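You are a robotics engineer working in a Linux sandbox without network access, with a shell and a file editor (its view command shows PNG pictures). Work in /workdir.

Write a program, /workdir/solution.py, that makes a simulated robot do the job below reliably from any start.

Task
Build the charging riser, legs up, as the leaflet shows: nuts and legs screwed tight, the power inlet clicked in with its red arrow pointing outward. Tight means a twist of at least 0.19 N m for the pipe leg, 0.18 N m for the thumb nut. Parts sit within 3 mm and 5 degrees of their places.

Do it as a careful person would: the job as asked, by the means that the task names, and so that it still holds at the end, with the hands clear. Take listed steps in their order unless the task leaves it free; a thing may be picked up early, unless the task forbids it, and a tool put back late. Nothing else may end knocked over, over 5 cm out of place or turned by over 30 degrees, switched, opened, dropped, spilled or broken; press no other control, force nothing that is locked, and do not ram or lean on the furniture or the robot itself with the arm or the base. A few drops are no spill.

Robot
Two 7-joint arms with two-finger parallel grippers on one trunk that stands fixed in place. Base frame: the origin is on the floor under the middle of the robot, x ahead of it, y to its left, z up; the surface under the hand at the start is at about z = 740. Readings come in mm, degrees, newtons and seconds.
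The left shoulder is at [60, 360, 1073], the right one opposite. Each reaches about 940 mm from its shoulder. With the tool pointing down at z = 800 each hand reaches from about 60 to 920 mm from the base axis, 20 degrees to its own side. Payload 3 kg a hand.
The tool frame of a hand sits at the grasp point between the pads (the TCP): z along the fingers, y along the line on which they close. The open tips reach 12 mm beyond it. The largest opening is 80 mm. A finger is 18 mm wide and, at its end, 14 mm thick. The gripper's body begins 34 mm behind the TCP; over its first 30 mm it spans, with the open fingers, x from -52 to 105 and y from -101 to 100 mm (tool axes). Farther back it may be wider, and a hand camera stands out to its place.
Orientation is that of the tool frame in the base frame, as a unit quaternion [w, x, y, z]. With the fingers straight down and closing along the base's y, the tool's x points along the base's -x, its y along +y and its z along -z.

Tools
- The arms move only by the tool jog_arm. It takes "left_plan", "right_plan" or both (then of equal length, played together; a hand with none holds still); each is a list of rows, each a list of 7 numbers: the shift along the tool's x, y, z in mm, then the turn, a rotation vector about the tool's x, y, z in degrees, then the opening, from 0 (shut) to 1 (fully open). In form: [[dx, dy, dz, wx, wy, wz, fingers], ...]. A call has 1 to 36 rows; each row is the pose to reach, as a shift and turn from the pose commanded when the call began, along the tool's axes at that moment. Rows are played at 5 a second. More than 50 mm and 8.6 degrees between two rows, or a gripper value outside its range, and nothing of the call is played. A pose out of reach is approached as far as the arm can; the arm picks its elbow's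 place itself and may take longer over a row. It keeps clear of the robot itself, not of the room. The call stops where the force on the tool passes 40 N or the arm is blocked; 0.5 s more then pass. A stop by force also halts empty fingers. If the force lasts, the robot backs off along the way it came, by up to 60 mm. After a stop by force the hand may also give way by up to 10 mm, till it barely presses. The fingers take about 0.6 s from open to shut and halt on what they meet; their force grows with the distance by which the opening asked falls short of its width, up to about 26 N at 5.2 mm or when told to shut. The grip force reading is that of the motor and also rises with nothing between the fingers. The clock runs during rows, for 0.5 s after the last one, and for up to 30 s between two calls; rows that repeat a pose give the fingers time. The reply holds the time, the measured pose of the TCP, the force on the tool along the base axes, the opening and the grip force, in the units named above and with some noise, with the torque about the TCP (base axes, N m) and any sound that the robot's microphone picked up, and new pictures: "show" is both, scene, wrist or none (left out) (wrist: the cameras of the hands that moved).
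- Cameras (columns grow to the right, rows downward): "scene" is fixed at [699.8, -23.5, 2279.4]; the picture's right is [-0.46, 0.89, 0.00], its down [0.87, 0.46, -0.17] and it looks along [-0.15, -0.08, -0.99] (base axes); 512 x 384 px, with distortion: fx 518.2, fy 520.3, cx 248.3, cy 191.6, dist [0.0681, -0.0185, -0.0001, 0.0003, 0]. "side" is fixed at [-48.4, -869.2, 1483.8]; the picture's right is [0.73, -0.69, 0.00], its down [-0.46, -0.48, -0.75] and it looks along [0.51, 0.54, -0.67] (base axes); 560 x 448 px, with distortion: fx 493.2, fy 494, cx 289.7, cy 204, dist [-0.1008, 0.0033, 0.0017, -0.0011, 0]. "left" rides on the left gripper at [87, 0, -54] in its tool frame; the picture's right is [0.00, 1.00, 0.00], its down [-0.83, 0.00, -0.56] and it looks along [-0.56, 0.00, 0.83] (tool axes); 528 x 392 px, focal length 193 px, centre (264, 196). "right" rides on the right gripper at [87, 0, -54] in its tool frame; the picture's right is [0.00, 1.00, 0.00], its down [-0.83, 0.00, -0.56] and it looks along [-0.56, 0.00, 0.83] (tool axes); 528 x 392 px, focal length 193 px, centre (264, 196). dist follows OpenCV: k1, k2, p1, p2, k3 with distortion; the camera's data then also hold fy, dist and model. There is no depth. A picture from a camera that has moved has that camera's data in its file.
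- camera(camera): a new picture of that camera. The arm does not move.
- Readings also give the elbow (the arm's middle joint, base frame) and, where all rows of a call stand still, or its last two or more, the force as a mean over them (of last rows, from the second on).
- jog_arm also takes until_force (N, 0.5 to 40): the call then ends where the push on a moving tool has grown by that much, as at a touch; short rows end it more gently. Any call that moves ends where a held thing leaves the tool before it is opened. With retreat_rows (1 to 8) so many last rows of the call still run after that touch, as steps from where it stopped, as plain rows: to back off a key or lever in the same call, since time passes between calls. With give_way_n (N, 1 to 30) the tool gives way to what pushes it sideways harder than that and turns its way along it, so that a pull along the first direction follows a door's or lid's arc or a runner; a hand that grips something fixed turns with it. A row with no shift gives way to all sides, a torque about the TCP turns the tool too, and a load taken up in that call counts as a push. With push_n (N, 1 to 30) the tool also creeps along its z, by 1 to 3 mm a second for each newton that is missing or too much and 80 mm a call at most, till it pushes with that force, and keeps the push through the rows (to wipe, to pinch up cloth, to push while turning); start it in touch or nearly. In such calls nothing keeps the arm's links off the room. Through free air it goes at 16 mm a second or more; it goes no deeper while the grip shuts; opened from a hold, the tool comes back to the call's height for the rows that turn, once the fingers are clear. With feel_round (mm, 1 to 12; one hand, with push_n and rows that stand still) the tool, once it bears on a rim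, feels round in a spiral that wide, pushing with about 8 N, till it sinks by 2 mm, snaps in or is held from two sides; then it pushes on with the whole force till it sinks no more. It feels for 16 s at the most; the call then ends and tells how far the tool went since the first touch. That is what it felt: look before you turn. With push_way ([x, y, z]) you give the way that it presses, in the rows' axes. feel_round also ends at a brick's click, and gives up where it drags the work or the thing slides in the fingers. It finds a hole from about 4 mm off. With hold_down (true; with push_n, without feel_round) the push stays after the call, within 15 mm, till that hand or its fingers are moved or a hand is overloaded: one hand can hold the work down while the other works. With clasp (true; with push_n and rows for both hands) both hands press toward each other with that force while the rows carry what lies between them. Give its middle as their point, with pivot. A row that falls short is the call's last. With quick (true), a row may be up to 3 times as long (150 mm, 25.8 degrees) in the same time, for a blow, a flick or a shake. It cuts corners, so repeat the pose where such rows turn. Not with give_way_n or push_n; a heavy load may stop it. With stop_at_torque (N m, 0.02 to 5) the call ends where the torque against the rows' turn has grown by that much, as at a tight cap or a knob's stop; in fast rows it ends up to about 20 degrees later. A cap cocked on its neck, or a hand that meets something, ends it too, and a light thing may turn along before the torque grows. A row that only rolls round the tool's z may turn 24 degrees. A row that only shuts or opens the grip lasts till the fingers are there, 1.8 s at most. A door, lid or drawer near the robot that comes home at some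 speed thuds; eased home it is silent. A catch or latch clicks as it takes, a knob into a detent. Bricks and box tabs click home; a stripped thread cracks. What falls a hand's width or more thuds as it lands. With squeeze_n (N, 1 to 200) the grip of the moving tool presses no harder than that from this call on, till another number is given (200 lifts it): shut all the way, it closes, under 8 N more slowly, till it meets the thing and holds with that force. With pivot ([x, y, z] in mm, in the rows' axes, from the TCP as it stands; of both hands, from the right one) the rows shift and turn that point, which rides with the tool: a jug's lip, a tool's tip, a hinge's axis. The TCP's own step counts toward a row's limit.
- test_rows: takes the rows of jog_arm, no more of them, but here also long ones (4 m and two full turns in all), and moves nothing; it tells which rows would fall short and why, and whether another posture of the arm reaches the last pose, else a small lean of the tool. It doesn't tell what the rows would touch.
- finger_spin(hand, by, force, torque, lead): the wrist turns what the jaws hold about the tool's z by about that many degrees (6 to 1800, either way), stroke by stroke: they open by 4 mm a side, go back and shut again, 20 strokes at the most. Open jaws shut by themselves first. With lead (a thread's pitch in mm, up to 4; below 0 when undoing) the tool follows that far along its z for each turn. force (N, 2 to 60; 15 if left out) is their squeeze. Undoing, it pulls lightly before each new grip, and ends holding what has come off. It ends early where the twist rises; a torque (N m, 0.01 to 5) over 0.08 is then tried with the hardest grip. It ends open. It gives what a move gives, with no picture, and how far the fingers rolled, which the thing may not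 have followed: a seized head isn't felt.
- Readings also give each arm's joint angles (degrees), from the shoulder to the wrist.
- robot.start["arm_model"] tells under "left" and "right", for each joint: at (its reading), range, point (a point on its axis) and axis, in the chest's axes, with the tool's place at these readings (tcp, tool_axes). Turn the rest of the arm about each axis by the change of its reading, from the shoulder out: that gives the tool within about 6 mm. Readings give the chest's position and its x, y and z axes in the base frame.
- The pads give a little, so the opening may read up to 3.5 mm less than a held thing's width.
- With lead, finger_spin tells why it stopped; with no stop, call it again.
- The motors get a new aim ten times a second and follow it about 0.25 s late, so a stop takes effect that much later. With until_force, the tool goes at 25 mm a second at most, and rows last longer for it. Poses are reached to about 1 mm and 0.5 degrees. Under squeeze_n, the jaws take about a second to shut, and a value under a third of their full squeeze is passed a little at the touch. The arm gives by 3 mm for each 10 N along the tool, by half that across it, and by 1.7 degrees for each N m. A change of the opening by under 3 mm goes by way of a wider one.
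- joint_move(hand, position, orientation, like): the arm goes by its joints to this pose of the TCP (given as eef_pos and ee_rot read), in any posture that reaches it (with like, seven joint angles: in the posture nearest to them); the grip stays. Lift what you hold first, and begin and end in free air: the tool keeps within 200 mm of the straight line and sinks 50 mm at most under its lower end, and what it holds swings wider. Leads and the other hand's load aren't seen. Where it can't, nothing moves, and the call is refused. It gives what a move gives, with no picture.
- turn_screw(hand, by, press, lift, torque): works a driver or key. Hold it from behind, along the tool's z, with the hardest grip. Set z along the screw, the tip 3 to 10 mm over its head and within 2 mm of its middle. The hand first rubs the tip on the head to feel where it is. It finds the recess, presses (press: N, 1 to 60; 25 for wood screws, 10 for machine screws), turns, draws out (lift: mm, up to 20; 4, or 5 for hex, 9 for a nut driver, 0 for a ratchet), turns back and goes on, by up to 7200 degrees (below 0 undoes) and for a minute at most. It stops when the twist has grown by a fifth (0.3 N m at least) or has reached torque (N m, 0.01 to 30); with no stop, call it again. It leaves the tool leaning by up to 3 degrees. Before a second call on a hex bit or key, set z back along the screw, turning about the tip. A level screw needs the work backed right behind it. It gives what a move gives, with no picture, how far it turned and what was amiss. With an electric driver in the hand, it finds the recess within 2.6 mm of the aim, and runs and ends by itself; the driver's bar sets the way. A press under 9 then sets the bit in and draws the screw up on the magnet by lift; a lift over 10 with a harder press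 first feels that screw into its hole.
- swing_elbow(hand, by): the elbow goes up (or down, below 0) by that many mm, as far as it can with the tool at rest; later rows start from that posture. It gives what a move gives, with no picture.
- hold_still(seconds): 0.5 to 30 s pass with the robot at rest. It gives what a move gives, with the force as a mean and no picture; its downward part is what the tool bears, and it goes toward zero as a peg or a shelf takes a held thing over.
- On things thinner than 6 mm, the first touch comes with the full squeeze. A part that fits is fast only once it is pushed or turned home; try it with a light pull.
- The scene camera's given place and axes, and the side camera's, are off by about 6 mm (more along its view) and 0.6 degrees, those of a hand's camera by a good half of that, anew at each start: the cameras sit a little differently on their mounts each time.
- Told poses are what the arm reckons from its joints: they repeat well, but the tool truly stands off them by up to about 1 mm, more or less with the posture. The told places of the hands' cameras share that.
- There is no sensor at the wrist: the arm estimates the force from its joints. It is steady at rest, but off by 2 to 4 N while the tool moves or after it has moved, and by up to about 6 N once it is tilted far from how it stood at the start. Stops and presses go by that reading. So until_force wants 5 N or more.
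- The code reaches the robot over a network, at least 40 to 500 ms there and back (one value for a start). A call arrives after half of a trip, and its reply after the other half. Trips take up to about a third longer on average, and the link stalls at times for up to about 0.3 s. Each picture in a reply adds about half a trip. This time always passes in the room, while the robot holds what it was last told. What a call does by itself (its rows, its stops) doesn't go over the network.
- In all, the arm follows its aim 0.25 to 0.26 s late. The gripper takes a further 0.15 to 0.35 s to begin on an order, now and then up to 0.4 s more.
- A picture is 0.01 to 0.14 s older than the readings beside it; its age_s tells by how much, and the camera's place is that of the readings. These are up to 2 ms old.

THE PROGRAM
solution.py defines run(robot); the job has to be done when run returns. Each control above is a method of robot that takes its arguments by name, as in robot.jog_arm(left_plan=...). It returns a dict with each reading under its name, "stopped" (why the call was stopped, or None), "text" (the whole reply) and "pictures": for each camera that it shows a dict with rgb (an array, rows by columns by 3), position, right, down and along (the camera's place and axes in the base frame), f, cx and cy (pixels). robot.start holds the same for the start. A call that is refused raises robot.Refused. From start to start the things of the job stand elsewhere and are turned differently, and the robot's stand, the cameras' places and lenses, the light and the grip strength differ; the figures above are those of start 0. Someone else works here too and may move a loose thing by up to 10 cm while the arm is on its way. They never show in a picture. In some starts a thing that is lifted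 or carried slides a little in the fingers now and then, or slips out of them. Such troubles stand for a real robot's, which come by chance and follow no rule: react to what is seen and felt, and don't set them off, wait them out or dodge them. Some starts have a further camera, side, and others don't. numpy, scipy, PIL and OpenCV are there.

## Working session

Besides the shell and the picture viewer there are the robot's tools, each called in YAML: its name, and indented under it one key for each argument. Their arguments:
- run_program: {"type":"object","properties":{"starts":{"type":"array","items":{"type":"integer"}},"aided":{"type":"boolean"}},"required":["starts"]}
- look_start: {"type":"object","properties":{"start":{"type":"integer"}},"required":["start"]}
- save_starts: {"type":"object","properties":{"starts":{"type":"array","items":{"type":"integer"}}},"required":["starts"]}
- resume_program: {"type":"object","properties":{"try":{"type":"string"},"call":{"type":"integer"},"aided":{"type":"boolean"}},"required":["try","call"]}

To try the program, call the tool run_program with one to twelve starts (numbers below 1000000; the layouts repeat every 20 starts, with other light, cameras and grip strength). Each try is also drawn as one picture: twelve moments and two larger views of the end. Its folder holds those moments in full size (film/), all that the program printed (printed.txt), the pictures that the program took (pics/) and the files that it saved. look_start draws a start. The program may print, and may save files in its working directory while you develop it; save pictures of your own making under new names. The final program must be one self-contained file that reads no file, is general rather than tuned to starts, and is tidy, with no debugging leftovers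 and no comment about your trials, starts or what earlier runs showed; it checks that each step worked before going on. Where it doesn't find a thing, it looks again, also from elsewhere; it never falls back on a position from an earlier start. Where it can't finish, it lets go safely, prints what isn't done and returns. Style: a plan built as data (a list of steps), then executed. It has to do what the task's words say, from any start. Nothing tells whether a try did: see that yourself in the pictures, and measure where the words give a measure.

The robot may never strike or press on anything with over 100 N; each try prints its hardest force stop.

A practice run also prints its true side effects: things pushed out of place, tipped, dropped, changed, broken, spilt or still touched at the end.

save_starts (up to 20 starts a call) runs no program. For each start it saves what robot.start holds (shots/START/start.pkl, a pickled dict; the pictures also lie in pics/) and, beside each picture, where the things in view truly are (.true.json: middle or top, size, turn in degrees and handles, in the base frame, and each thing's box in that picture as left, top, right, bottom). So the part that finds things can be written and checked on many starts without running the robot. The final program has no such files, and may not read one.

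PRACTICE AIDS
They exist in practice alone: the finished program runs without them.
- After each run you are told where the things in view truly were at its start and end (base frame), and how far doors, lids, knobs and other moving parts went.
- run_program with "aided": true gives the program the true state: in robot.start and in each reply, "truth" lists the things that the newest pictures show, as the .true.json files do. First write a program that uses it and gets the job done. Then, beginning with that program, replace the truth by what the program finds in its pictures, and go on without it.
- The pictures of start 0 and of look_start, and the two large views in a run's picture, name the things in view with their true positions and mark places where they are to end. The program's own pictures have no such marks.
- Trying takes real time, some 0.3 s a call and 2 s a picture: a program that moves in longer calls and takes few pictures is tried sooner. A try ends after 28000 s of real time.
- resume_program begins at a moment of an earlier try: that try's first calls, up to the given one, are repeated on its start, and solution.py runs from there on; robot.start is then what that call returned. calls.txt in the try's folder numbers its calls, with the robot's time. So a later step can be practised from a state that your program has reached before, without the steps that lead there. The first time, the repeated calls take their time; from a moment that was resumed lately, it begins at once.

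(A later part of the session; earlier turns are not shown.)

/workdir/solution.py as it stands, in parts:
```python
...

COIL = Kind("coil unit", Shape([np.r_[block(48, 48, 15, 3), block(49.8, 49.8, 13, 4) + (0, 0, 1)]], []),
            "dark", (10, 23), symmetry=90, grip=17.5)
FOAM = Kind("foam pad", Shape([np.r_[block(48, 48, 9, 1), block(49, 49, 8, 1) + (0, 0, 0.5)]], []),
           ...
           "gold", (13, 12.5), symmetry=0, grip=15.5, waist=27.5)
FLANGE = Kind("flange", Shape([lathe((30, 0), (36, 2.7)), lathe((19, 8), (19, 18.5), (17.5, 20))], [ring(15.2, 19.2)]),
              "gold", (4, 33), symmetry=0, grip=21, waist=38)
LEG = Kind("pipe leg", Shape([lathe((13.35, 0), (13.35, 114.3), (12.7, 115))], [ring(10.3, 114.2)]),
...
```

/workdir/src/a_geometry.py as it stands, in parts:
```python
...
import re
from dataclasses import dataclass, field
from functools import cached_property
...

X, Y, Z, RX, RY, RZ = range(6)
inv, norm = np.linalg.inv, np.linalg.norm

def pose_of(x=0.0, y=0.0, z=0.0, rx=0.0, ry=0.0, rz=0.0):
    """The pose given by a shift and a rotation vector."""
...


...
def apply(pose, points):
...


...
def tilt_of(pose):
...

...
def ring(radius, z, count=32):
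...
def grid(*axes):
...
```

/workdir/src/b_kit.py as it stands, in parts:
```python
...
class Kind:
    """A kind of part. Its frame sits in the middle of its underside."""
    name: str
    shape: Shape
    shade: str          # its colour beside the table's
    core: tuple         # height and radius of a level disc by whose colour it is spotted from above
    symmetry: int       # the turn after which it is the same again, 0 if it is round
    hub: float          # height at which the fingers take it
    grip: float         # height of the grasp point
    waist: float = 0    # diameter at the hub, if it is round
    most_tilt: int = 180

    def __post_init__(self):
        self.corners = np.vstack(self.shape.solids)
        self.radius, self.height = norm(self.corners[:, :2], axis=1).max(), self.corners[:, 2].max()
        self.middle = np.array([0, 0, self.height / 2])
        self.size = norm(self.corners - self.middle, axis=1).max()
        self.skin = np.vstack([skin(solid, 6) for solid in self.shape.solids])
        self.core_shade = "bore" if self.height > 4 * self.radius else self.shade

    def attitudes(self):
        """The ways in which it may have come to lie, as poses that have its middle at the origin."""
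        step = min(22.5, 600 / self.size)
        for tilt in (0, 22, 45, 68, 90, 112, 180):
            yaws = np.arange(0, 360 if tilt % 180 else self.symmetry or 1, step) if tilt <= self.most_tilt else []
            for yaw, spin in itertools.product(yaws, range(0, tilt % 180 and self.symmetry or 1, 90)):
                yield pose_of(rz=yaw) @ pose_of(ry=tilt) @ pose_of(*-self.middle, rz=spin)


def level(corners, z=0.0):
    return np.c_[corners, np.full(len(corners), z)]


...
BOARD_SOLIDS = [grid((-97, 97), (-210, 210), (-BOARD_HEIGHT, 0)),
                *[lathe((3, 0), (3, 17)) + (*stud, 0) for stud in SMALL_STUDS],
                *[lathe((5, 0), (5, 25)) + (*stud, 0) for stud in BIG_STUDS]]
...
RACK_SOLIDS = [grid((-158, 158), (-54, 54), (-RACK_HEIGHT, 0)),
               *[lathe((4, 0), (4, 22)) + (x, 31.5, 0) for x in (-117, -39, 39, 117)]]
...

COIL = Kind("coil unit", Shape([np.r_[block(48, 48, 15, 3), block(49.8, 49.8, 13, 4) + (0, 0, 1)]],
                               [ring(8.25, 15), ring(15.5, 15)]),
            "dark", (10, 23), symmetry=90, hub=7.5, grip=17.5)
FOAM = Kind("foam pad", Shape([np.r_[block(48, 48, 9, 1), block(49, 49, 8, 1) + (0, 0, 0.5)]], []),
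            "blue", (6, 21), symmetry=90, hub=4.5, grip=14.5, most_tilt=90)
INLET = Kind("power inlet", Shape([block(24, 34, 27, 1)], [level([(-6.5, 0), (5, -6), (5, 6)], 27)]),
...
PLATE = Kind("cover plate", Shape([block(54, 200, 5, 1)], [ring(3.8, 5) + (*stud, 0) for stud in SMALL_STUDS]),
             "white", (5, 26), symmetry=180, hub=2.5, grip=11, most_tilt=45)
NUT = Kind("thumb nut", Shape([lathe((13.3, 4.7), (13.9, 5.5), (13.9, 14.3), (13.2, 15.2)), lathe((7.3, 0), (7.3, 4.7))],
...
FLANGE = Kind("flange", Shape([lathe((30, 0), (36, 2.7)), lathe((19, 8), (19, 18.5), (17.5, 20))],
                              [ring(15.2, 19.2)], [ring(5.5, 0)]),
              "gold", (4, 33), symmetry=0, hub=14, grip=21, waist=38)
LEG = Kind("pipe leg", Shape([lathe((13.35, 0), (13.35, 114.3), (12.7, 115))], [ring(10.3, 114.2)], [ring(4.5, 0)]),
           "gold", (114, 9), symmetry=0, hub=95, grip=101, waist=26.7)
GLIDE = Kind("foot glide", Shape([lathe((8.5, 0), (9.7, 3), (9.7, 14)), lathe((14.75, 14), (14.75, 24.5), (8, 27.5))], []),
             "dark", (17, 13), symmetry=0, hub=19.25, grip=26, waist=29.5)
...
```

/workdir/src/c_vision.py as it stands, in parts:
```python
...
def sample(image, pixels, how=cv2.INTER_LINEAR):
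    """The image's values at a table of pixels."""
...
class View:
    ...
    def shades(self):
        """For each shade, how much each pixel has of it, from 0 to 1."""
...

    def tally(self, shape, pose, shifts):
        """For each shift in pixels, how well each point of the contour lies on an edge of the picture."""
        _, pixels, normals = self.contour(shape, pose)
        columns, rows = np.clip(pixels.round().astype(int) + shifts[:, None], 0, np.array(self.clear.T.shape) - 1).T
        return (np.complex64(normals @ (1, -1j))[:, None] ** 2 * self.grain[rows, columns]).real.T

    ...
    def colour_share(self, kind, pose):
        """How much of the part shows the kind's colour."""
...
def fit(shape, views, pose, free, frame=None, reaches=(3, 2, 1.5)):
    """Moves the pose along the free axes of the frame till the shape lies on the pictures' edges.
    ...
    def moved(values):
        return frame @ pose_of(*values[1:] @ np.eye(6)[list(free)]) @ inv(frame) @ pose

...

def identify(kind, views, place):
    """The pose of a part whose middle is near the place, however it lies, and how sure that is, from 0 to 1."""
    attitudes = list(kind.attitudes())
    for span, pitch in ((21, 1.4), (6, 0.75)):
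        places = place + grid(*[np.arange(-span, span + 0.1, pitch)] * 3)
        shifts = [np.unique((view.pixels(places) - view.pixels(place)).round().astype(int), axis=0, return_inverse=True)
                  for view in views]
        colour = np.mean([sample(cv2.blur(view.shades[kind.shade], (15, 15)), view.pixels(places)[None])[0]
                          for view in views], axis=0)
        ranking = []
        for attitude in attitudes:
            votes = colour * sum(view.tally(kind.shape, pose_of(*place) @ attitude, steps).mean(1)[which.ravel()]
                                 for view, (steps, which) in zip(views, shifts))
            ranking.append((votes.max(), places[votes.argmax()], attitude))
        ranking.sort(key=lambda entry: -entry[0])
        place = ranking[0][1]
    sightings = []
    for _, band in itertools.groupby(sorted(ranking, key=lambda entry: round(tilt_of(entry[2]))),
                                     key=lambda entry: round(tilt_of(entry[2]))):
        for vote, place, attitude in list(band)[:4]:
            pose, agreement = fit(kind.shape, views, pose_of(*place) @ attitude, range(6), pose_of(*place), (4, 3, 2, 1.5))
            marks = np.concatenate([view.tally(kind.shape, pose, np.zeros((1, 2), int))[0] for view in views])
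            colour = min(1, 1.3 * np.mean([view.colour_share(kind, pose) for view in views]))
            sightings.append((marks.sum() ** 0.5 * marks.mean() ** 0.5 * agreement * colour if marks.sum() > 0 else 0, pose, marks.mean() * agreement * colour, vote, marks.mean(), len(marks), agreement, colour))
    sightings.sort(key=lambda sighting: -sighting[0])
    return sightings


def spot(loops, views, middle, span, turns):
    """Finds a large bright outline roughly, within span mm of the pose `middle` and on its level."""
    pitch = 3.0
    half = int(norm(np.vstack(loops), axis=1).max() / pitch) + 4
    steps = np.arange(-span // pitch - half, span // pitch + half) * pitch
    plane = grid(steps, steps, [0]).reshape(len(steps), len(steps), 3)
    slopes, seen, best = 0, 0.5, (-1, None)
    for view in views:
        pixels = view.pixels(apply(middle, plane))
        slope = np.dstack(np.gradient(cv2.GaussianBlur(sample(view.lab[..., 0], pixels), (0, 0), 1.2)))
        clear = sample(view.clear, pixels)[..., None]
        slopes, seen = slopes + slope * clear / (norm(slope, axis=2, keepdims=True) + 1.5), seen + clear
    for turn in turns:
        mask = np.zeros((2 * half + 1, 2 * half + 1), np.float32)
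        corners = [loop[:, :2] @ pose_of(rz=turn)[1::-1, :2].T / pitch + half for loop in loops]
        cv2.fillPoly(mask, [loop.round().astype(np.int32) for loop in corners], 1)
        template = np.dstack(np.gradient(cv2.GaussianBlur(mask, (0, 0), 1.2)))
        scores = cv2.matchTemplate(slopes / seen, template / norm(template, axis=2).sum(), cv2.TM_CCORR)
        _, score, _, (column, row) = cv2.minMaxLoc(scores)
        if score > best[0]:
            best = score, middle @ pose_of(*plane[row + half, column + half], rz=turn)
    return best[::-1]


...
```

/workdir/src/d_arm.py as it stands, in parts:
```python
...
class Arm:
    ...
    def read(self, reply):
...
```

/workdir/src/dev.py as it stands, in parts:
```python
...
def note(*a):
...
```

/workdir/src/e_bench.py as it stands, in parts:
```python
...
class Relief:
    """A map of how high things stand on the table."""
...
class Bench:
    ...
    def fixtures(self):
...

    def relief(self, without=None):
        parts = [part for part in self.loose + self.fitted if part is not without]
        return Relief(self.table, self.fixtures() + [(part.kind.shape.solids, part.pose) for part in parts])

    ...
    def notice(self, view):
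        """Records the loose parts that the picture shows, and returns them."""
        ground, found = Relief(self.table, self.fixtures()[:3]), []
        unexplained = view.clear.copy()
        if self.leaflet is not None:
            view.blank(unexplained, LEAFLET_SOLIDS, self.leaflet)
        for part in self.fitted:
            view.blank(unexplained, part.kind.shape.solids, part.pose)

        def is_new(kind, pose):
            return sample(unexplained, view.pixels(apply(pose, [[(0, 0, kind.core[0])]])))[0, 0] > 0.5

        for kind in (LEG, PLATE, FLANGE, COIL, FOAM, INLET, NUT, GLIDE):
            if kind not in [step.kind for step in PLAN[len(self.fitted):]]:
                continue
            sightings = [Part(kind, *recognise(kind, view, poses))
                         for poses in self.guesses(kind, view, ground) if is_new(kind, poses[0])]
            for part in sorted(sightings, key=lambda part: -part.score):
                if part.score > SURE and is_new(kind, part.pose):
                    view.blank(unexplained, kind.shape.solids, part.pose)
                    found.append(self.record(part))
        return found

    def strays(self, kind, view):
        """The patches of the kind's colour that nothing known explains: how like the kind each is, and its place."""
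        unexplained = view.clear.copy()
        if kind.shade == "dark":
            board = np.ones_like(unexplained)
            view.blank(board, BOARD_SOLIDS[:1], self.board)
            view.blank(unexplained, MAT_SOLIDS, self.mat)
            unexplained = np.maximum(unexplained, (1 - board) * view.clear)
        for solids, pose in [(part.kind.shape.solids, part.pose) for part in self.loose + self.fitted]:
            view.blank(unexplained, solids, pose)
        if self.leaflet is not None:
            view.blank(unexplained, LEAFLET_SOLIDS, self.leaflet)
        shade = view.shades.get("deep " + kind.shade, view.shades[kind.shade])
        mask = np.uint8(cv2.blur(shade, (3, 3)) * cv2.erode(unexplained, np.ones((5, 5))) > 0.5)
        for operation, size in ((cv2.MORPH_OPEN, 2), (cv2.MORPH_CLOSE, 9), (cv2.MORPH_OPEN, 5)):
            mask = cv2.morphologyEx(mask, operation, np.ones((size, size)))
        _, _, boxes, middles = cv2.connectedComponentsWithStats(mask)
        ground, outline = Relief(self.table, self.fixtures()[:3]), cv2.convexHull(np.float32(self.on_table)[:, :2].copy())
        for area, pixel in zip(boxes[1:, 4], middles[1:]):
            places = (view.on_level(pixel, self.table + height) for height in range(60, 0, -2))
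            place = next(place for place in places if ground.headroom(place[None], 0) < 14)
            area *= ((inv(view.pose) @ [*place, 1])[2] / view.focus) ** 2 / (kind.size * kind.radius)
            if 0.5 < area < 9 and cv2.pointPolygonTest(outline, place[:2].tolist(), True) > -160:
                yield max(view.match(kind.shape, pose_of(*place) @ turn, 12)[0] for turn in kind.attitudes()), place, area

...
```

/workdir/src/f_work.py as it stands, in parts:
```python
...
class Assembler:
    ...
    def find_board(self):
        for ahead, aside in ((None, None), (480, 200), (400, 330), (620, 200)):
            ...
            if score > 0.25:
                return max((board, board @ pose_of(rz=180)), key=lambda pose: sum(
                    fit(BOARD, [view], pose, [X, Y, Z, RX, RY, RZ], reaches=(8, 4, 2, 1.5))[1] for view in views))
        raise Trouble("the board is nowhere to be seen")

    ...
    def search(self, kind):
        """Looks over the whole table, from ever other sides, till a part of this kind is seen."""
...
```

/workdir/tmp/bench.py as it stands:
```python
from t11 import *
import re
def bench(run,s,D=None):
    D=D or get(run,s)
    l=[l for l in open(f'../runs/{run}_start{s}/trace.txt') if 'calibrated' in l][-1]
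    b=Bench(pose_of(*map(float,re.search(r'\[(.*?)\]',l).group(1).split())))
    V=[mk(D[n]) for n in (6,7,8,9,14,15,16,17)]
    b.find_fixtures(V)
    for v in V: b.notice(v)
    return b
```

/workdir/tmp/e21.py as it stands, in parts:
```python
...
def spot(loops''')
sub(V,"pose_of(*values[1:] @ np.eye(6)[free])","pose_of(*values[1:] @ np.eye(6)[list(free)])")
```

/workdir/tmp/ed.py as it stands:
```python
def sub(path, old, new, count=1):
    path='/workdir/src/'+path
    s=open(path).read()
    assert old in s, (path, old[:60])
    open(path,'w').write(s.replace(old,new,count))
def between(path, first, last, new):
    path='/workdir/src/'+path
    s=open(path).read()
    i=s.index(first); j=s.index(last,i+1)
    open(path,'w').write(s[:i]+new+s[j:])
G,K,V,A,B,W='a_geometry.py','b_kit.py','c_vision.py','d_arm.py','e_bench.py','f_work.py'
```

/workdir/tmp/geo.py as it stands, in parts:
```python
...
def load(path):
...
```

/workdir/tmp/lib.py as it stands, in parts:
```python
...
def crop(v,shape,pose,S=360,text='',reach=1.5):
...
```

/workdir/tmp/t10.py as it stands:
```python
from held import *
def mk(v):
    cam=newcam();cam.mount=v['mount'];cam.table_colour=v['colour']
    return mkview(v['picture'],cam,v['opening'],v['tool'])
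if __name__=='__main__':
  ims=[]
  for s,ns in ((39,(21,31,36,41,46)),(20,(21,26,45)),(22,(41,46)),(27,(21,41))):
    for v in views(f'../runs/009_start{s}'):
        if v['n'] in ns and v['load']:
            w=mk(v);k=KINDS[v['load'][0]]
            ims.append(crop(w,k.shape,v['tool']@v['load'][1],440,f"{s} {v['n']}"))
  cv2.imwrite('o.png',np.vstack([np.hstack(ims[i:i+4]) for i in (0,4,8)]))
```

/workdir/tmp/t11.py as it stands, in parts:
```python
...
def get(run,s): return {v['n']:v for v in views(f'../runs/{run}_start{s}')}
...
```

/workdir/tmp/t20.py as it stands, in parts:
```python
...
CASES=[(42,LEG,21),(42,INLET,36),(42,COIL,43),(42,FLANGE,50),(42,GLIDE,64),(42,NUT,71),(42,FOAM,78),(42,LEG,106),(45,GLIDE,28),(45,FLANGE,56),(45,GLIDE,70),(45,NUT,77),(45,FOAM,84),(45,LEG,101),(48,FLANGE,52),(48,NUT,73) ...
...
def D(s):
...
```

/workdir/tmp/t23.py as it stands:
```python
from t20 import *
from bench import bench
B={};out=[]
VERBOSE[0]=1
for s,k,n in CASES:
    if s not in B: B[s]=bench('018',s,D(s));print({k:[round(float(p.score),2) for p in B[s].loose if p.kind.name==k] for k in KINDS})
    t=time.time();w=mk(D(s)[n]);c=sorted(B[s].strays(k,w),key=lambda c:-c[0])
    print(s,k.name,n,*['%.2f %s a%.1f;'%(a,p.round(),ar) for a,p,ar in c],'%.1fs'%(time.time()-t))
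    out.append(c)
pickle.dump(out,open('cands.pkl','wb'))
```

```bash
cd /workdir/tmp; cat > e23.py <<'E'
from ed import *
sub(K,'''(0, 0, 1)]],
                               [ring(8.25, 15), ring(15.5, 15)]),
            "dark", (10, 23), symmetry=90, hub=7.5, grip=17.5)''','''(0, 0, 1)]], []),
            "dark", (10, 23), symmetry=90, hub=7.5, grip=17.5, fine_print=[ring(7.2, 15), ring(14.4, 15)])''')
sub(K,'''    most_tilt: int = 180
''','''    most_tilt: int = 180
    fine_print: list = ()   # curves on its top that show only from nearby
''')
sub(V,"    attitudes = list(kind.attitudes())\n","    attitudes, shape = list(kind.attitudes()), replace(kind.shape, marks=[*kind.shape.marks, *kind.fine_print])\n")
s=open('/workdir/src/'+V).read();i=s.index('    for span, pitch in ((21');j=s.index('def spot(loops')
open('/workdir/src/'+V,'w').write(s[:i]+s[i:j].replace('kind.shape','shape')+s[j:])
sub(G,"dataclass, field","dataclass, field, replace")
sub(B,'''    def relief(self, without=None):''','''    def ground(self):
        """The relief of the table, the board and the rack, without their studs."""
        return Relief(self.table, [(solids[:1], pose) for solids, pose in self.fixtures()
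                                   if solids is BOARD_SOLIDS or solids is RACK_SOLIDS])

    def relief(self, without=None):''')
sub(B,"Relief(self.table, self.fixtures()[:3])","self.ground()",2)
E
python e23.py; python t23.py | cut -c1-330
cat > t25.py <<'E'
from t20 import *
C=pickle.load(open('cands.pkl','rb'));ims=[]
sel=list(map(int,sys.argv[1:])) or range(len(CASES))
for i in sel:
    (s,k,n),c=CASES[i],C[i]
    ws=[mk(D(s)[m]) for m in (n+1,n+2,n+3)]
    if norm(ws[1].tool-ws[2].tool)<5: ws[2]=mk(D(s)[n])
    if not c: print('none');continue
    t=time.time();r=identify(k,ws,c[0][1])
    print(s,k.name,n,apply(r[0][1],k.middle).round(1),'%.1fs'%(time.time()-t));seen=[]
    for e in r:
        if all(e[1][:3,2]@q<.95 for q in seen) and len(seen)<3:
            seen.append(e[1][:3,2]);print('     tilt %.0f'%tilt_of(e[1]),'ev %.2f'%e[0],'score %.2f vote %.2f marks %.2f n %d agr %.2f col %.2f'%e[2:])
    ims+=[crop(w,k.shape,r[0][1],200,f'{s} {n} t{tilt_of(r[0][1]):.0f}') for w in ws]
while len(ims)%9: ims.append(ims[0]*0)
cv2.imwrite('o.png',np.vstack([np.hstack(ims[i:i+9]) for i in range(0,len(ims),9)]))
E
python t25.py
```

```text
## fixtures [-22.63 366.96 -10.     0.     0.     0.06] [207.  -9. -30.   0.   0.  -1.] 0.4261319637298584
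{'coil unit': [0.89, 0.89], 'foam pad': [0.96, 0.91], 'power inlet': [0.64], 'cover plate': [0.78], 'thumb nut': [0.73, 0.69, 0.37], 'flange': [0.86, 0.84, 0.83, 0.88], 'pipe leg': [0.79, 0.81, 0.82, 0.84], 'foot glide': [0.9, 0.89, 0.89, 0.87]}
42 pipe leg 21 0.69 [844. 430. 755.] a3.9; 0.2s
42 power inlet 36 0.66 [ 426. -496.  755.] a2.3; 0.3s
42 coil unit 43 0.66 [ 500. -228.  755.] a1.8; 0.44 [ 415. -491.  755.] a0.5; 0.35 [848. 362. 755.] a0.9; 0.2s
42 flange 50 0.77 [ 500. -206.  755.] a2.1; 0.56 [888. 434. 755.] a1.3; 0.3s
42 foot glide 64 0.70 [579. 107. 785.] a5.2; 0.31 [ 561. -142.  785.] a0.7; 0.26 [493. 184. 785.] a0.6; 0.3s
42 thumb nut 71 0.91 [708.  94. 755.] a3.7; 0.51 [654. 336. 775.] a1.4; 0.43 [579. 345. 775.] a1.5; 0.4s
42 foam pad 78 0.75 [638.   5. 755.] a1.0; 0.1s
42 pipe leg 106 0.76 [707.  47. 755.] a1.0; 0.75 [590. 145. 785.] a4.2; 0.69 [708.  96. 755.] a1.0; 0.58 [845. 442. 755.] a4.7; 0.21 [ 523. -179.  785.] a0.9; 0.9s
## fixtures [-21.49 369.16 -10.     0.     0.    -0.03] [207.  27. -30.   0.   0.  -5.] 0.39280351996421814
{'coil unit': [0.86, 0.89], 'foam pad': [0.93, 0.88], 'power inlet': [0.76], 'cover plate': [0.88], 'thumb nut': [0.74, 0.74], 'flange': [0.85, 0.81, 0.78, 0.73], 'pipe leg': [0.83, 0.87, 0.83, 0.84], 'foot glide': [0.9, 0.88, 0.91, 0.91]}
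45 foot glide 28 0.73 [ 395. -158.  755.] a2.1; 0.1s
45 flange 56 0.74 [701. -72. 755.] a2.3; 0.2s
45 foot glide 70 0.96 [577. 110. 785.] a2.5; 0.94 [680.  81. 785.] a2.2; 0.36 [524. -18. 785.] a0.9; 0.29 [ 612. -189.  785.] a0.9; 0.4s
45 thumb nut 77 0.0s
45 foam pad 84 0.66 [ 666. -226.  755.] a0.9; 0.1s
45 pipe leg 101 0.65 [773.  62. 755.] a0.7; 0.52 [704. -83. 755.] a5.1; 0.42 [620. 104. 785.] a2.2; 0.6s
## fixtures [-24.18 367.6  -10.     0.     0.     0.21] [213.  63. -30.   0.   0.  -4.] 0.43337276577949524
{'coil unit': [0.88, 0.85], 'foam pad': [0.92, 0.93], 'power inlet': [0.77], 'cover plate': [0.84], 'thumb nut': [0.79, 0.76], 'flange': [0.8, 0.79, 0.81, 0.75], 'pipe leg': [0.86, 0.76, 0.84, 0.82], 'foot glide': [0.93, 0.9, 0.89, 0.9]}
48 flange 52 0.65 [ 685. -110.  754.] a2.3; 0.2s
48 thumb nut 73 0.90 [740.  55. 754.] a3.5; 0.48 [627. 341. 774.] a2.3; 0.45 [700. 332. 774.] a2.0; 0.3s
48 foam pad 80 0.70 [ 522. -198.  754.] a1.9; 0.1s
42 pipe leg 21 [845.9 427.5 753.9] 4.7s
     tilt 91 ev 12.15 score 0.58 vote 2.05 marks 0.70 n 432 agr 0.83 col 1.00
     tilt 90 ev 11.16 score 0.51 vote 1.29 marks 0.67 n 483 agr 0.76 col 1.00
     tilt 110 ev 5.47 score 0.26 vote 1.35 marks 0.46 n 432 agr 0.57 col 1.00
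42 power inlet 36 [ 424.2 -497.5  754.6] 6.3s
     tilt 1 ev 15.34 score 0.81 vote 1.13 marks 0.87 n 357 agr 0.99 col 0.94
     tilt 179 ev 14.49 score 0.93 vote 1.44 marks 0.93 n 243 agr 1.00 col 1.00
     tilt 87 ev 10.38 score 0.62 vote 1.23 marks 0.74 n 281 agr 0.83 col 1.00
42 coil unit 43 [ 502.7 -221.1  750.2] 3.6s
     tilt 5 ev 17.92 score 0.74 vote 1.44 marks 0.81 n 579 agr 0.92 col 1.00
     tilt 174 ev 10.77 score 0.65 vote 1.85 marks 0.73 n 276 agr 0.89 col 1.00
     tilt 44 ev 8.00 score 0.33 vote 1.55 marks 0.52 n 580 agr 0.64 col 1.00
42 flange 50 [ 505.8 -204.7  762.4] 3.9s
     tilt 164 ev 16.54 score 0.84 vote 1.73 marks 0.90 n 390 agr 0.93 col 1.00
     tilt 14 ev 8.10 score 0.38 vote 1.42 marks 0.63 n 465 agr 0.59 col 1.00
     tilt 43 ev 5.64 score 0.26 vote 1.07 marks 0.44 n 465 agr 0.59 col 1.00
42 foot glide 64 [577.1  87.8 786.9] 3.8s
     tilt 177 ev 8.27 score 0.55 vote 1.91 marks 0.70 n 224 agr 0.92 col 0.87
     tilt 3 ev 6.86 score 0.47 vote 1.77 marks 0.60 n 214 agr 0.81 col 0.97
     tilt 50 ev 4.94 score 0.34 vote 1.40 marks 0.52 n 215 agr 0.75 col 0.87
42 thumb nut 71 [708.3  92.5 750. ] 8.0s
     tilt 177 ev 8.11 score 0.34 vote 1.05 marks 0.53 n 562 agr 0.75 col 0.86
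     tilt 9 ev 6.86 score 0.33 vote 1.02 marks 0.50 n 436 agr 0.75 col 0.87
     tilt 38 ev 6.43 score 0.31 vote 0.93 marks 0.46 n 429 agr 0.78 col 0.87
42 foam pad 78 [635.7   3.1 761.9] 2.1s
     tilt 52 ev 15.36 score 0.93 vote 1.94 marks 0.93 n 273 agr 1.00 col 1.00
     tilt 21 ev 2.92 score 0.18 vote 0.84 marks 0.36 n 273 agr 0.49 col 1.00
     tilt 67 ev 1.81 score 0.11 vote 0.82 marks 0.26 n 273 agr 0.41 col 1.00
42 pipe leg 106 [697.9  46.6 756.6] 12.6s
     tilt 88 ev 5.79 score 0.28 vote 0.92 marks 0.47 n 432 agr 0.86 col 0.69
     tilt 90 ev 4.98 score 0.25 vote 0.85 marks 0.46 n 399 agr 0.82 col 0.66
     tilt 111 ev 2.22 score 0.11 vote 0.62 marks 0.33 n 432 agr 0.52 col 0.62
45 foot glide 28 [ 393.  -159.2  754.2] 2.2s
     tilt 68 ev 11.23 score 0.69 vote 1.68 marks 0.76 n 268 agr 0.90 col 1.00
     tilt 61 ev 4.84 score 0.32 vote 1.56 marks 0.55 n 233 agr 0.58 col 1.00
     tilt 22 ev 4.58 score 0.32 vote 1.59 marks 0.56 n 203 agr 0.58 col 1.00
45 flange 56 [705.6 -74.3 765.2] 8.0s
     tilt 26 ev 8.00 score 0.36 vote 1.66 marks 0.54 n 499 agr 0.77 col 0.87
     tilt 42 ev 2.13 score 0.09 vote 0.87 marks 0.29 n 501 agr 0.38 col 0.87
     tilt 65 ev 2.11 score 0.10 vote 0.82 marks 0.28 n 487 agr 0.40 col 0.87
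45 foot glide 70 [577.2 107.7 784.3] 4.0s
     tilt 178 ev 11.71 score 0.79 vote 2.75 marks 0.93 n 217 agr 0.85 col 1.00
     tilt 4 ev 8.51 score 0.59 vote 2.05 marks 0.80 n 208 agr 0.74 col 1.00
     tilt 18 ev 6.22 score 0.42 vote 2.03 marks 0.76 n 216 agr 0.56 col 1.00
none
45 foam pad 84 [ 661.8 -227.3  760.8] 2.0s
     tilt 53 ev 8.42 score 0.51 vote 1.38 marks 0.75 n 273 agr 0.68 col 1.00
     tilt 67 ev 4.24 score 0.26 vote 0.96 marks 0.50 n 273 agr 0.52 col 1.00
     tilt 33 ev 3.61 score 0.22 vote 0.66 marks 0.44 n 273 agr 0.58 col 0.87
45 pipe leg 101 [753.1  61.1 754.6] 15.9s
     tilt 88 ev 5.01 score 0.24 vote 0.61 marks 0.47 n 432 agr 0.77 col 0.66
     tilt 91 ev 4.32 score 0.22 vote 0.62 marks 0.42 n 399 agr 0.80 col 0.64
     tilt 72 ev 1.62 score 0.08 vote 0.50 marks 0.29 n 399 agr 0.45 col 0.63
48 flange 52 [ 685.5 -111.7  769. ] 9.0s
     tilt 33 ev 7.02 score 0.31 vote 0.76 marks 0.48 n 512 agr 0.75 col 0.86
     tilt 68 ev 2.00 score 0.09 vote 0.41 marks 0.22 n 484 agr 0.47 col 0.86
     tilt 2 ev 1.98 score 0.09 vote 0.51 marks 0.26 n 472 agr 0.41 col 0.84
48 thumb nut 73 [742.6  53.1 745.6] 7.2s
     tilt 179 ev 8.53 score 0.36 vote 1.02 marks 0.54 n 563 agr 0.81 col 0.83
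     tilt 7 ev 7.19 score 0.34 vote 1.06 marks 0.52 n 436 agr 0.80 col 0.84
     tilt 38 ev 6.02 score 0.29 vote 0.89 marks 0.45 n 430 agr 0.77 col 0.83
48 foam pad 80 [ 518.1 -199.5  767.1] 2.0s
     tilt 46 ev 14.61 score 0.88 vote 1.50 marks 0.91 n 273 agr 0.97 col 1.00
     tilt 18 ev 4.58 score 0.28 vote 1.61 marks 0.50 n 269 agr 0.56 col 1.00
     tilt 52 ev 4.00 score 0.24 vote 1.16 marks 0.49 n 273 agr 0.50 col 1.00
```

View /workdir/tmp/o.png

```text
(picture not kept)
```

```bash
cd /workdir/tmp; cat > e24.py <<'E'
from ed import *
between(V,'def identify(','def spot(loops','''def ballot(kind, views, attitudes, place, span):
    """For each attitude, the pose within span mm of the place on which the pictures agree most. The best come first."""
    places = place + grid(*[np.linspace(-span, span, 31)] * 3)
    pixels = [view.pixels(places) for view in views]
    colour = sum(sample(cv2.blur(view.shades[kind.shade], (15, 15)), at[None])[0] for view, at in zip(views, pixels))
    shifts = [np.unique((at - view.pixels(place)).round().astype(int), axis=0, return_inverse=True)
              for view, at in zip(views, pixels)]
    results = []
    for attitude in attitudes:
        votes = colour * sum(view.tally(kind.close_up, pose_of(*place) @ attitude, steps).mean(1)[which.ravel()]
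                             for view, (steps, which) in zip(views, shifts))
        results.append((votes.max(), pose_of(*places[votes.argmax()]) @ attitude))
    return [pose for _, pose in sorted(results, key=lambda result: -result[0])]


def identify(kind, views, place):
    """The pose of a part whose middle is near the place, however it lies, and how sure that is, from 0 to 1."""
    sightings = []
    for tilt in kind.tilts:
        rough = ballot(kind, views, kind.attitudes(tilt), place, 22)[0]
        for guess in ballot(kind, views, kind.attitudes(tilt), apply(rough, kind.middle), 8)[:5]:
            pose, agreement = fit(kind.close_up, views, guess, ALL_AXES, pose_of(*place), (4, 3, 2, 1.5))
            edges = np.concatenate([view.tally(kind.close_up, pose)[0] for view in views])
            colour = np.mean([view.colour_share(kind, pose) for view in views])
            score = edges.mean() * agreement * min(1, 1.3 * colour)
            sightings.append((score * np.sqrt(len(edges)), pose, score))
    sightings.sort(key=lambda sighting: -sighting[0])  #DEV
    note("identify", *["t%.0f %.1f %.2f;" % (tilt_of(s[1]), s[0], s[2]) for i, s in enumerate(sightings) if all(s[1][:3, 2] @ o[1][:3, 2] < 0.95 for o in sightings[:i])][:3], apply(sightings[0][1], kind.middle))  #DEV
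    return max(sightings, key=lambda sighting: sighting[0])[1:]


''')
sub(V,"def tally(self, shape, pose, shifts):","def tally(self, shape, pose, shifts=np.zeros((1, 2), int)):")
sub(V,"np.eye(6)[list(free)]","np.eye(6)[free]")
sub(G,"X, Y, Z, RX, RY, RZ = range(6)\n","ALL_AXES = X, Y, Z, RX, RY, RZ = list(range(6))\n")
sub(W,"[X, Y, Z, RX, RY, RZ]","ALL_AXES")
sub(K,"    most_tilt: int = 180\n","    tilts: tuple = (0, 22, 45, 68, 90, 112, 180)    # those that are looked for once it has fallen\n")
sub(K,"most_tilt=90","tilts=(0, 22, 45, 68)");sub(K,"most_tilt=45","tilts=(0, 12, 24)")
sub(K,'''[ring(15.2, 19.2)], [ring(5.5, 0)]),
              "gold", (4, 33), symmetry=0, hub=14, grip=21, waist=38)''','''[ring(15.2, 19.2)]),
              "gold", (4, 33), symmetry=0, hub=14, grip=21, waist=38)''')
between(K,'    def attitudes(self):','def level(','''    def attitudes(self, tilt):
        """The ways in which it can lie with this tilt, as poses that have its middle at the origin."""
        yaws = np.arange(0, 360 if tilt % 180 else self.symmetry or 1, min(22.5, 600 / self.size))
        spins = range(0, self.symmetry, 90) if tilt % 180 and self.symmetry else [0]
        return [pose_of(rz=yaw) @ pose_of(ry=tilt) @ pose_of(*-self.middle, rz=spin) for yaw in yaws for spin in spins]


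''')
sub(K,'''        self.core_shade =''','''        self.close_up = replace(self.shape, marks=[*self.shape.marks, *self.fine_print])
        self.core_shade =''')
sub(B,"for turn in kind.attitudes()), place, area","for tilt in kind.tilts for turn in kind.attitudes(tilt)), place, area")
E
python e24.py
cat > t25.py <<'E'
from t20 import *
C=pickle.load(open('cands.pkl','rb'));ims=[];VERBOSE[0]=1
C[11]=[(0,np.array([697,-125,755.]))]
sel=list(map(int,sys.argv[1:])) or range(len(CASES))
for i in sel:
    (s,k,n),c=CASES[i],C[i]
    ws=[mk(D(s)[m]) for m in (n+1,n+2,n+3)]
    if norm(ws[1].tool-ws[2].tool)<5 or norm((ws[1].tool-ws[2].tool)[:3,3])>100: ws[2]=mk(D(s)[n])
    print(s,k.name,n,end=' ');p,sc=identify(k,ws,c[0][1]+(0,0,6))
    ims+=[crop(w,k.shape,p,200,f'{s} {n} t{tilt_of(p):.0f}') for w in ws]
while len(ims)%9: ims.append(ims[0]*0)
cv2.imwrite('o.png',np.vstack([np.hstack(ims[i:i+9]) for i in range(0,len(ims),9)]))
E
cat > t26.py <<'E'
from t11 import *
VERBOSE[0]=1
for s in (30,27):
  D=get('013',s);seen={}
  for n,v in D.items():
    if v['why']=='check_load' and D[n-1]['why']=='pick_up':
        k=KINDS[v['load'][0]];seen[k]=seen.get(k,0)+1
        if seen[k]>(1 if k in(COIL,FOAM,LEG) else 2) and not (s==27 and k is GLIDE): continue
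        print(s,n,k.name,end=' ');identify(k,[mk(D[n-3]),mk(D[n-2])],apply(D[n-1]['tool']@v['load'][1],k.middle)+(4,-5,6))
E
(python t25.py > o25.txt &  python t26.py > o26.txt; wait); cat o25.txt o26.txt
```

```text
42 pipe leg 21 ## identify t87 11.3 0.57; t90 10.9 0.53; t107 5.7 0.27; [845.03 427.57 752.87]
42 power inlet 36 ## identify t1 15.4 0.81; t179 14.5 0.93; t87 10.4 0.62; [ 424.22 -497.49  754.57]
42 coil unit 43 ## identify t6 18.0 0.75; t175 10.8 0.65; t14 9.1 0.38; [ 502.7  -221.14  750.21]
42 flange 50 ## identify t15 14.7 0.68; t162 13.2 0.79; t45 5.4 0.25; [ 505.31 -208.4   776.35]
42 foot glide 64 ## identify t177 13.0 0.88; t4 9.7 0.68; t47 8.6 0.60; [577.19  87.92 787.11]
42 thumb nut 71 ## identify t178 14.5 0.61; t13 12.6 0.60; t8 12.2 0.59; [708.48  92.34 749.81]
42 foam pad 78 ## identify t52 15.4 0.93; t22 2.7 0.16; t62 1.8 0.11; [635.67   3.1  761.94]
42 pipe leg 106 ## identify t88 11.5 0.55; t90 10.9 0.54; t111 5.1 0.25; [697.89  46.57 756.54]
45 foot glide 28 ## identify t68 11.7 0.72; t22 4.8 0.34; t61 4.7 0.31; [ 393.16 -159.07  754.22]
45 flange 56 ## identify t25 13.8 0.63; t95 4.2 0.22; t4 3.7 0.17; [705.44 -74.48 765.36]
45 foot glide 70 ## identify t177 13.2 0.91; t6 11.5 0.80; t33 8.2 0.56; [577.18 107.94 784.65]
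45 thumb nut 77 ## identify t90 9.9 0.41; t120 7.9 0.33; t57 7.1 0.34; [ 704.77 -136.41  752.49]
45 foam pad 84 ## identify t50 8.2 0.49; t52 3.6 0.22; t25 2.0 0.12; [ 660.41 -227.01  760.84]
45 pipe leg 101 ## identify t89 10.0 0.48; t89 9.4 0.47; t113 4.3 0.23; [753.23  61.05 754.07]
48 flange 52 ## identify t33 12.6 0.57; t5 3.9 0.18; t106 3.7 0.21; [ 685.78 -111.56  768.8 ]
48 thumb nut 73 ## identify t179 15.7 0.66; t6 13.0 0.62; t31 10.0 0.48; [742.54  52.96 745.57]
48 foam pad 80 ## identify t46 14.7 0.89; t18 4.5 0.27; t16 3.3 0.20; [ 518.15 -199.48  767.05]
30 21 coil unit ## identify t1 12.3 0.63; t178 9.6 0.71; t34 5.1 0.26; [ 531.26 -421.76  746.79]
30 31 foam pad ## identify t9 10.8 0.80; t38 2.9 0.22; t14 2.6 0.19; [ 446.21 -222.54  746.77]
30 41 power inlet ## identify t1 13.3 0.86; t179 11.8 0.93; t86 9.3 0.73; [ 769.48 -322.64  754.12]
30 46 cover plate ## identify t1 11.1 0.55; [ 608.6  -284.24  756.8 ]
30 51 thumb nut ## identify t6 11.4 0.67; t178 6.6 0.34; t50 5.7 0.33; [457.25 325.34 745.12]
30 56 thumb nut ## identify t6 12.7 0.74; t173 8.4 0.43; t47 6.9 0.40; [615.98 535.15 747.16]
30 65 flange ## identify t180 12.0 0.88; t1 11.8 0.67; t18 4.8 0.27; [433.98 -25.03 735.92]
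30 70 flange ## identify t179 12.5 0.91; t1 12.2 0.69; t87 2.9 0.16; [ 452.87 -129.94  735.49]
30 85 pipe leg ## identify t0 14.8 0.83; t22 6.8 0.38; t179 2.7 0.16; [683.59 411.33 816.87]
30 105 foot glide ## identify t4 10.3 0.86; t159 8.8 0.76; t46 8.4 0.72; [772.74 528.01 756.41]
30 110 foot glide ## identify t5 9.6 0.79; t56 8.6 0.74; t127 8.1 0.68; [497.29 529.32 753.47]
27 21 coil unit ## identify t0 15.9 0.81; t180 12.0 0.88; t19 7.0 0.35; [ 359.06 -645.77  746.65]
27 35 foam pad ## identify t1 12.8 0.95; t66 4.6 0.34; t39 4.2 0.31; [ 490.69 -601.44  744.62]
27 49 power inlet ## identify t1 13.3 0.86; t179 12.1 0.95; t101 10.9 0.86; [ 566.08 -564.88  754.02]
27 54 cover plate ## identify t1 4.3 0.21; [ 509.64 -432.36  755.44]
27 59 thumb nut ## identify t6 11.8 0.69; t174 8.2 0.42; t28 7.2 0.42; [454.66 149.8  747.26]
27 64 thumb nut ## identify t5 12.4 0.73; t175 7.8 0.40; t48 7.0 0.41; [751.32 138.23 747.82]
27 69 flange ## identify t1 12.8 0.72; t179 12.4 0.91; t19 5.2 0.30; [ 331.73 -161.39  752.08]
27 74 flange ## identify t0 12.2 0.69; t19 4.4 0.25; t21 3.9 0.22; [363.08 -28.62 752.31]
27 89 pipe leg ## identify t0 13.8 0.77; t180 8.5 0.50; t80 1.9 0.13; [506.02 269.48 817.51]
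27 109 foot glide ## identify t4 10.5 0.88; t24 8.7 0.77; t134 8.4 0.72; [646.04 120.36 755.17]
27 117 foot glide ## identify t4 10.8 0.90; t26 8.3 0.74; t48 8.0 0.70; [533.65 364.44 755.14]
27 128 foot glide ## identify t4 11.0 0.91; t163 8.8 0.75; t48 8.2 0.71; [830.59 207.63 754.82]
```

```bash
cd /workdir; python - <<'E'
import re,glob,collections,numpy as np
B=[];L=collections.defaultdict(list);H=collections.defaultdict(list)
for f in glob.glob('runs/013_start*/trace.txt'):
    k=None;prev=''
    for l in open(f):
        if l.startswith('## STEP'): k=' '.join(l.split('(')[0].split()[3:])
        m=re.search(r'\[(.*?)\]\s*([-\d.]+)',l)
        if l.startswith('## board'): B.append((float(m.group(2)),k,prev.startswith('## load'),f[5:16]))
        if l.startswith('## look') and ' 45 ' in l: v=np.array(m.group(1).split(),float);L[k].append((np.hypot(*v[:2]),float(m.group(2))))
        if l.startswith('## height'): v=np.array(m.group(1).split(),float);H[k].append((v[2],float(m.group(2))))
        if l.startswith('##'): prev=l
print(sorted(B)[:14])
np.set_printoptions(precision=2,suppress=True,linewidth=200)
for k in L:
    a=np.array(L[k]);h=np.array(H[k]);print(k,len(a),'shift',np.sort(a[:,0])[-4:],'score',np.sort(a[:,1])[:4],'dz',np.sort(h[:,0])[[0,1,-2,-1]],'agr',np.sort(h[:,1])[:4])
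E
grep -h "TROUBLE" runs/01[1-3]_start*/trace.txt | sort | uniq -c | sort -rn | cut -c1-170 | head -20
```

```text
[(0.7, 'power inlet', False, '013_start24'), (0.71, 'power inlet', False, '013_start23'), (0.71, 'power inlet', False, '013_start30'), (0.72, 'power inlet', False, '013_start36'), (0.76, 'power inlet', False, '013_start21'), (0.77, 'power inlet', False, '013_start27'), (0.77, 'power inlet', False, '013_start33'), (0.78, 'power inlet', False, '013_start39'), (0.8, 'power inlet', False, '013_start38'), (0.84, 'foot glide', True, '013_start33'), (0.89, 'pipe leg', True, '013_start24'), (0.89, 'power inlet', True, '013_start33'), (0.9, 'pipe leg', False, '013_start30'), (0.91, 'flange', False, '013_start30')]
coil unit 23 shift [ 1.09  1.1   1.1  10.62] score [0.   0.53 0.67 0.69] dz [-4.04 -2.34  0.31  0.69] agr [0.78 0.86 0.86 0.87]
foam pad 23 shift [ 0.91  0.96 10.12 14.43] score [0.   0.   0.88 0.88] dz [-2.82 -2.27 -0.    0.24] agr [0.76 0.91 0.93 0.97]
power inlet 11 shift [0.57 0.58 0.65 0.73] score [0.67 0.75 0.77 0.79] dz [-1.03 -0.84  1.56  1.98] agr [0.87 0.92 0.92 0.92]
cover plate 9 shift [0.29 0.43 0.84 1.17] score [0.7  0.76 0.78 0.8 ] dz [-0.84 -0.62 -0.35  0.19] agr [0.81 0.83 0.91 0.91]
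thumb nut 19 shift [0.73 0.88 0.92 1.1 ] score [0.6  0.64 0.64 0.64] dz [-2.87 -1.01  0.67  1.12] agr [0.66 0.77 0.78 0.82]
flange 33 shift [ 0.75  0.86  1.26 12.48] score [0.   0.49 0.54 0.58] dz [-1.65 -1.63  1.36  1.82] agr [0.67 0.7  0.77 0.79]
pipe leg 36 shift [0.99 1.   1.01 1.1 ] score [0.55 0.62 0.65 0.66] dz [-2.77 -2.5   0.16  0.53] agr [0.75 0.85 0.85 0.86]
foot glide 46 shift [ 6.91  6.92  7.24 11.4 ] score [0.26 0.26 0.28 0.31] dz [-9.42 -8.85  2.65  3.26] agr [0.34 0.4  0.43 0.44]
     47 ## TROUBLE the coil unit is no longer where it was
     47 ## TROUBLE the coil unit does not go into its seat
     10 ## TROUBLE the fingers did not close on the foot glide
      8 ## TROUBLE the thumb nut does not go into its seat
      3 ## TROUBLE the fingers met something beside the foot glide
      2 ## TROUBLE the foam pad is no longer where it was
      1 ## TROUBLE the thumb nut slipped out of the fingers
      1 ## TROUBLE the thumb nut does not come tight
      1 ## TROUBLE the power inlet is no longer where it was
      1 ## TROUBLE the left arm fell short: out of reach
      1 ## TROUBLE the foot glide is no longer where it was
      1 ## TROUBLE the flange slipped out of the fingers
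      1 ## TROUBLE the flange is no longer where it was
      1 ## TROUBLE the coil unit slipped out of the fingers
```

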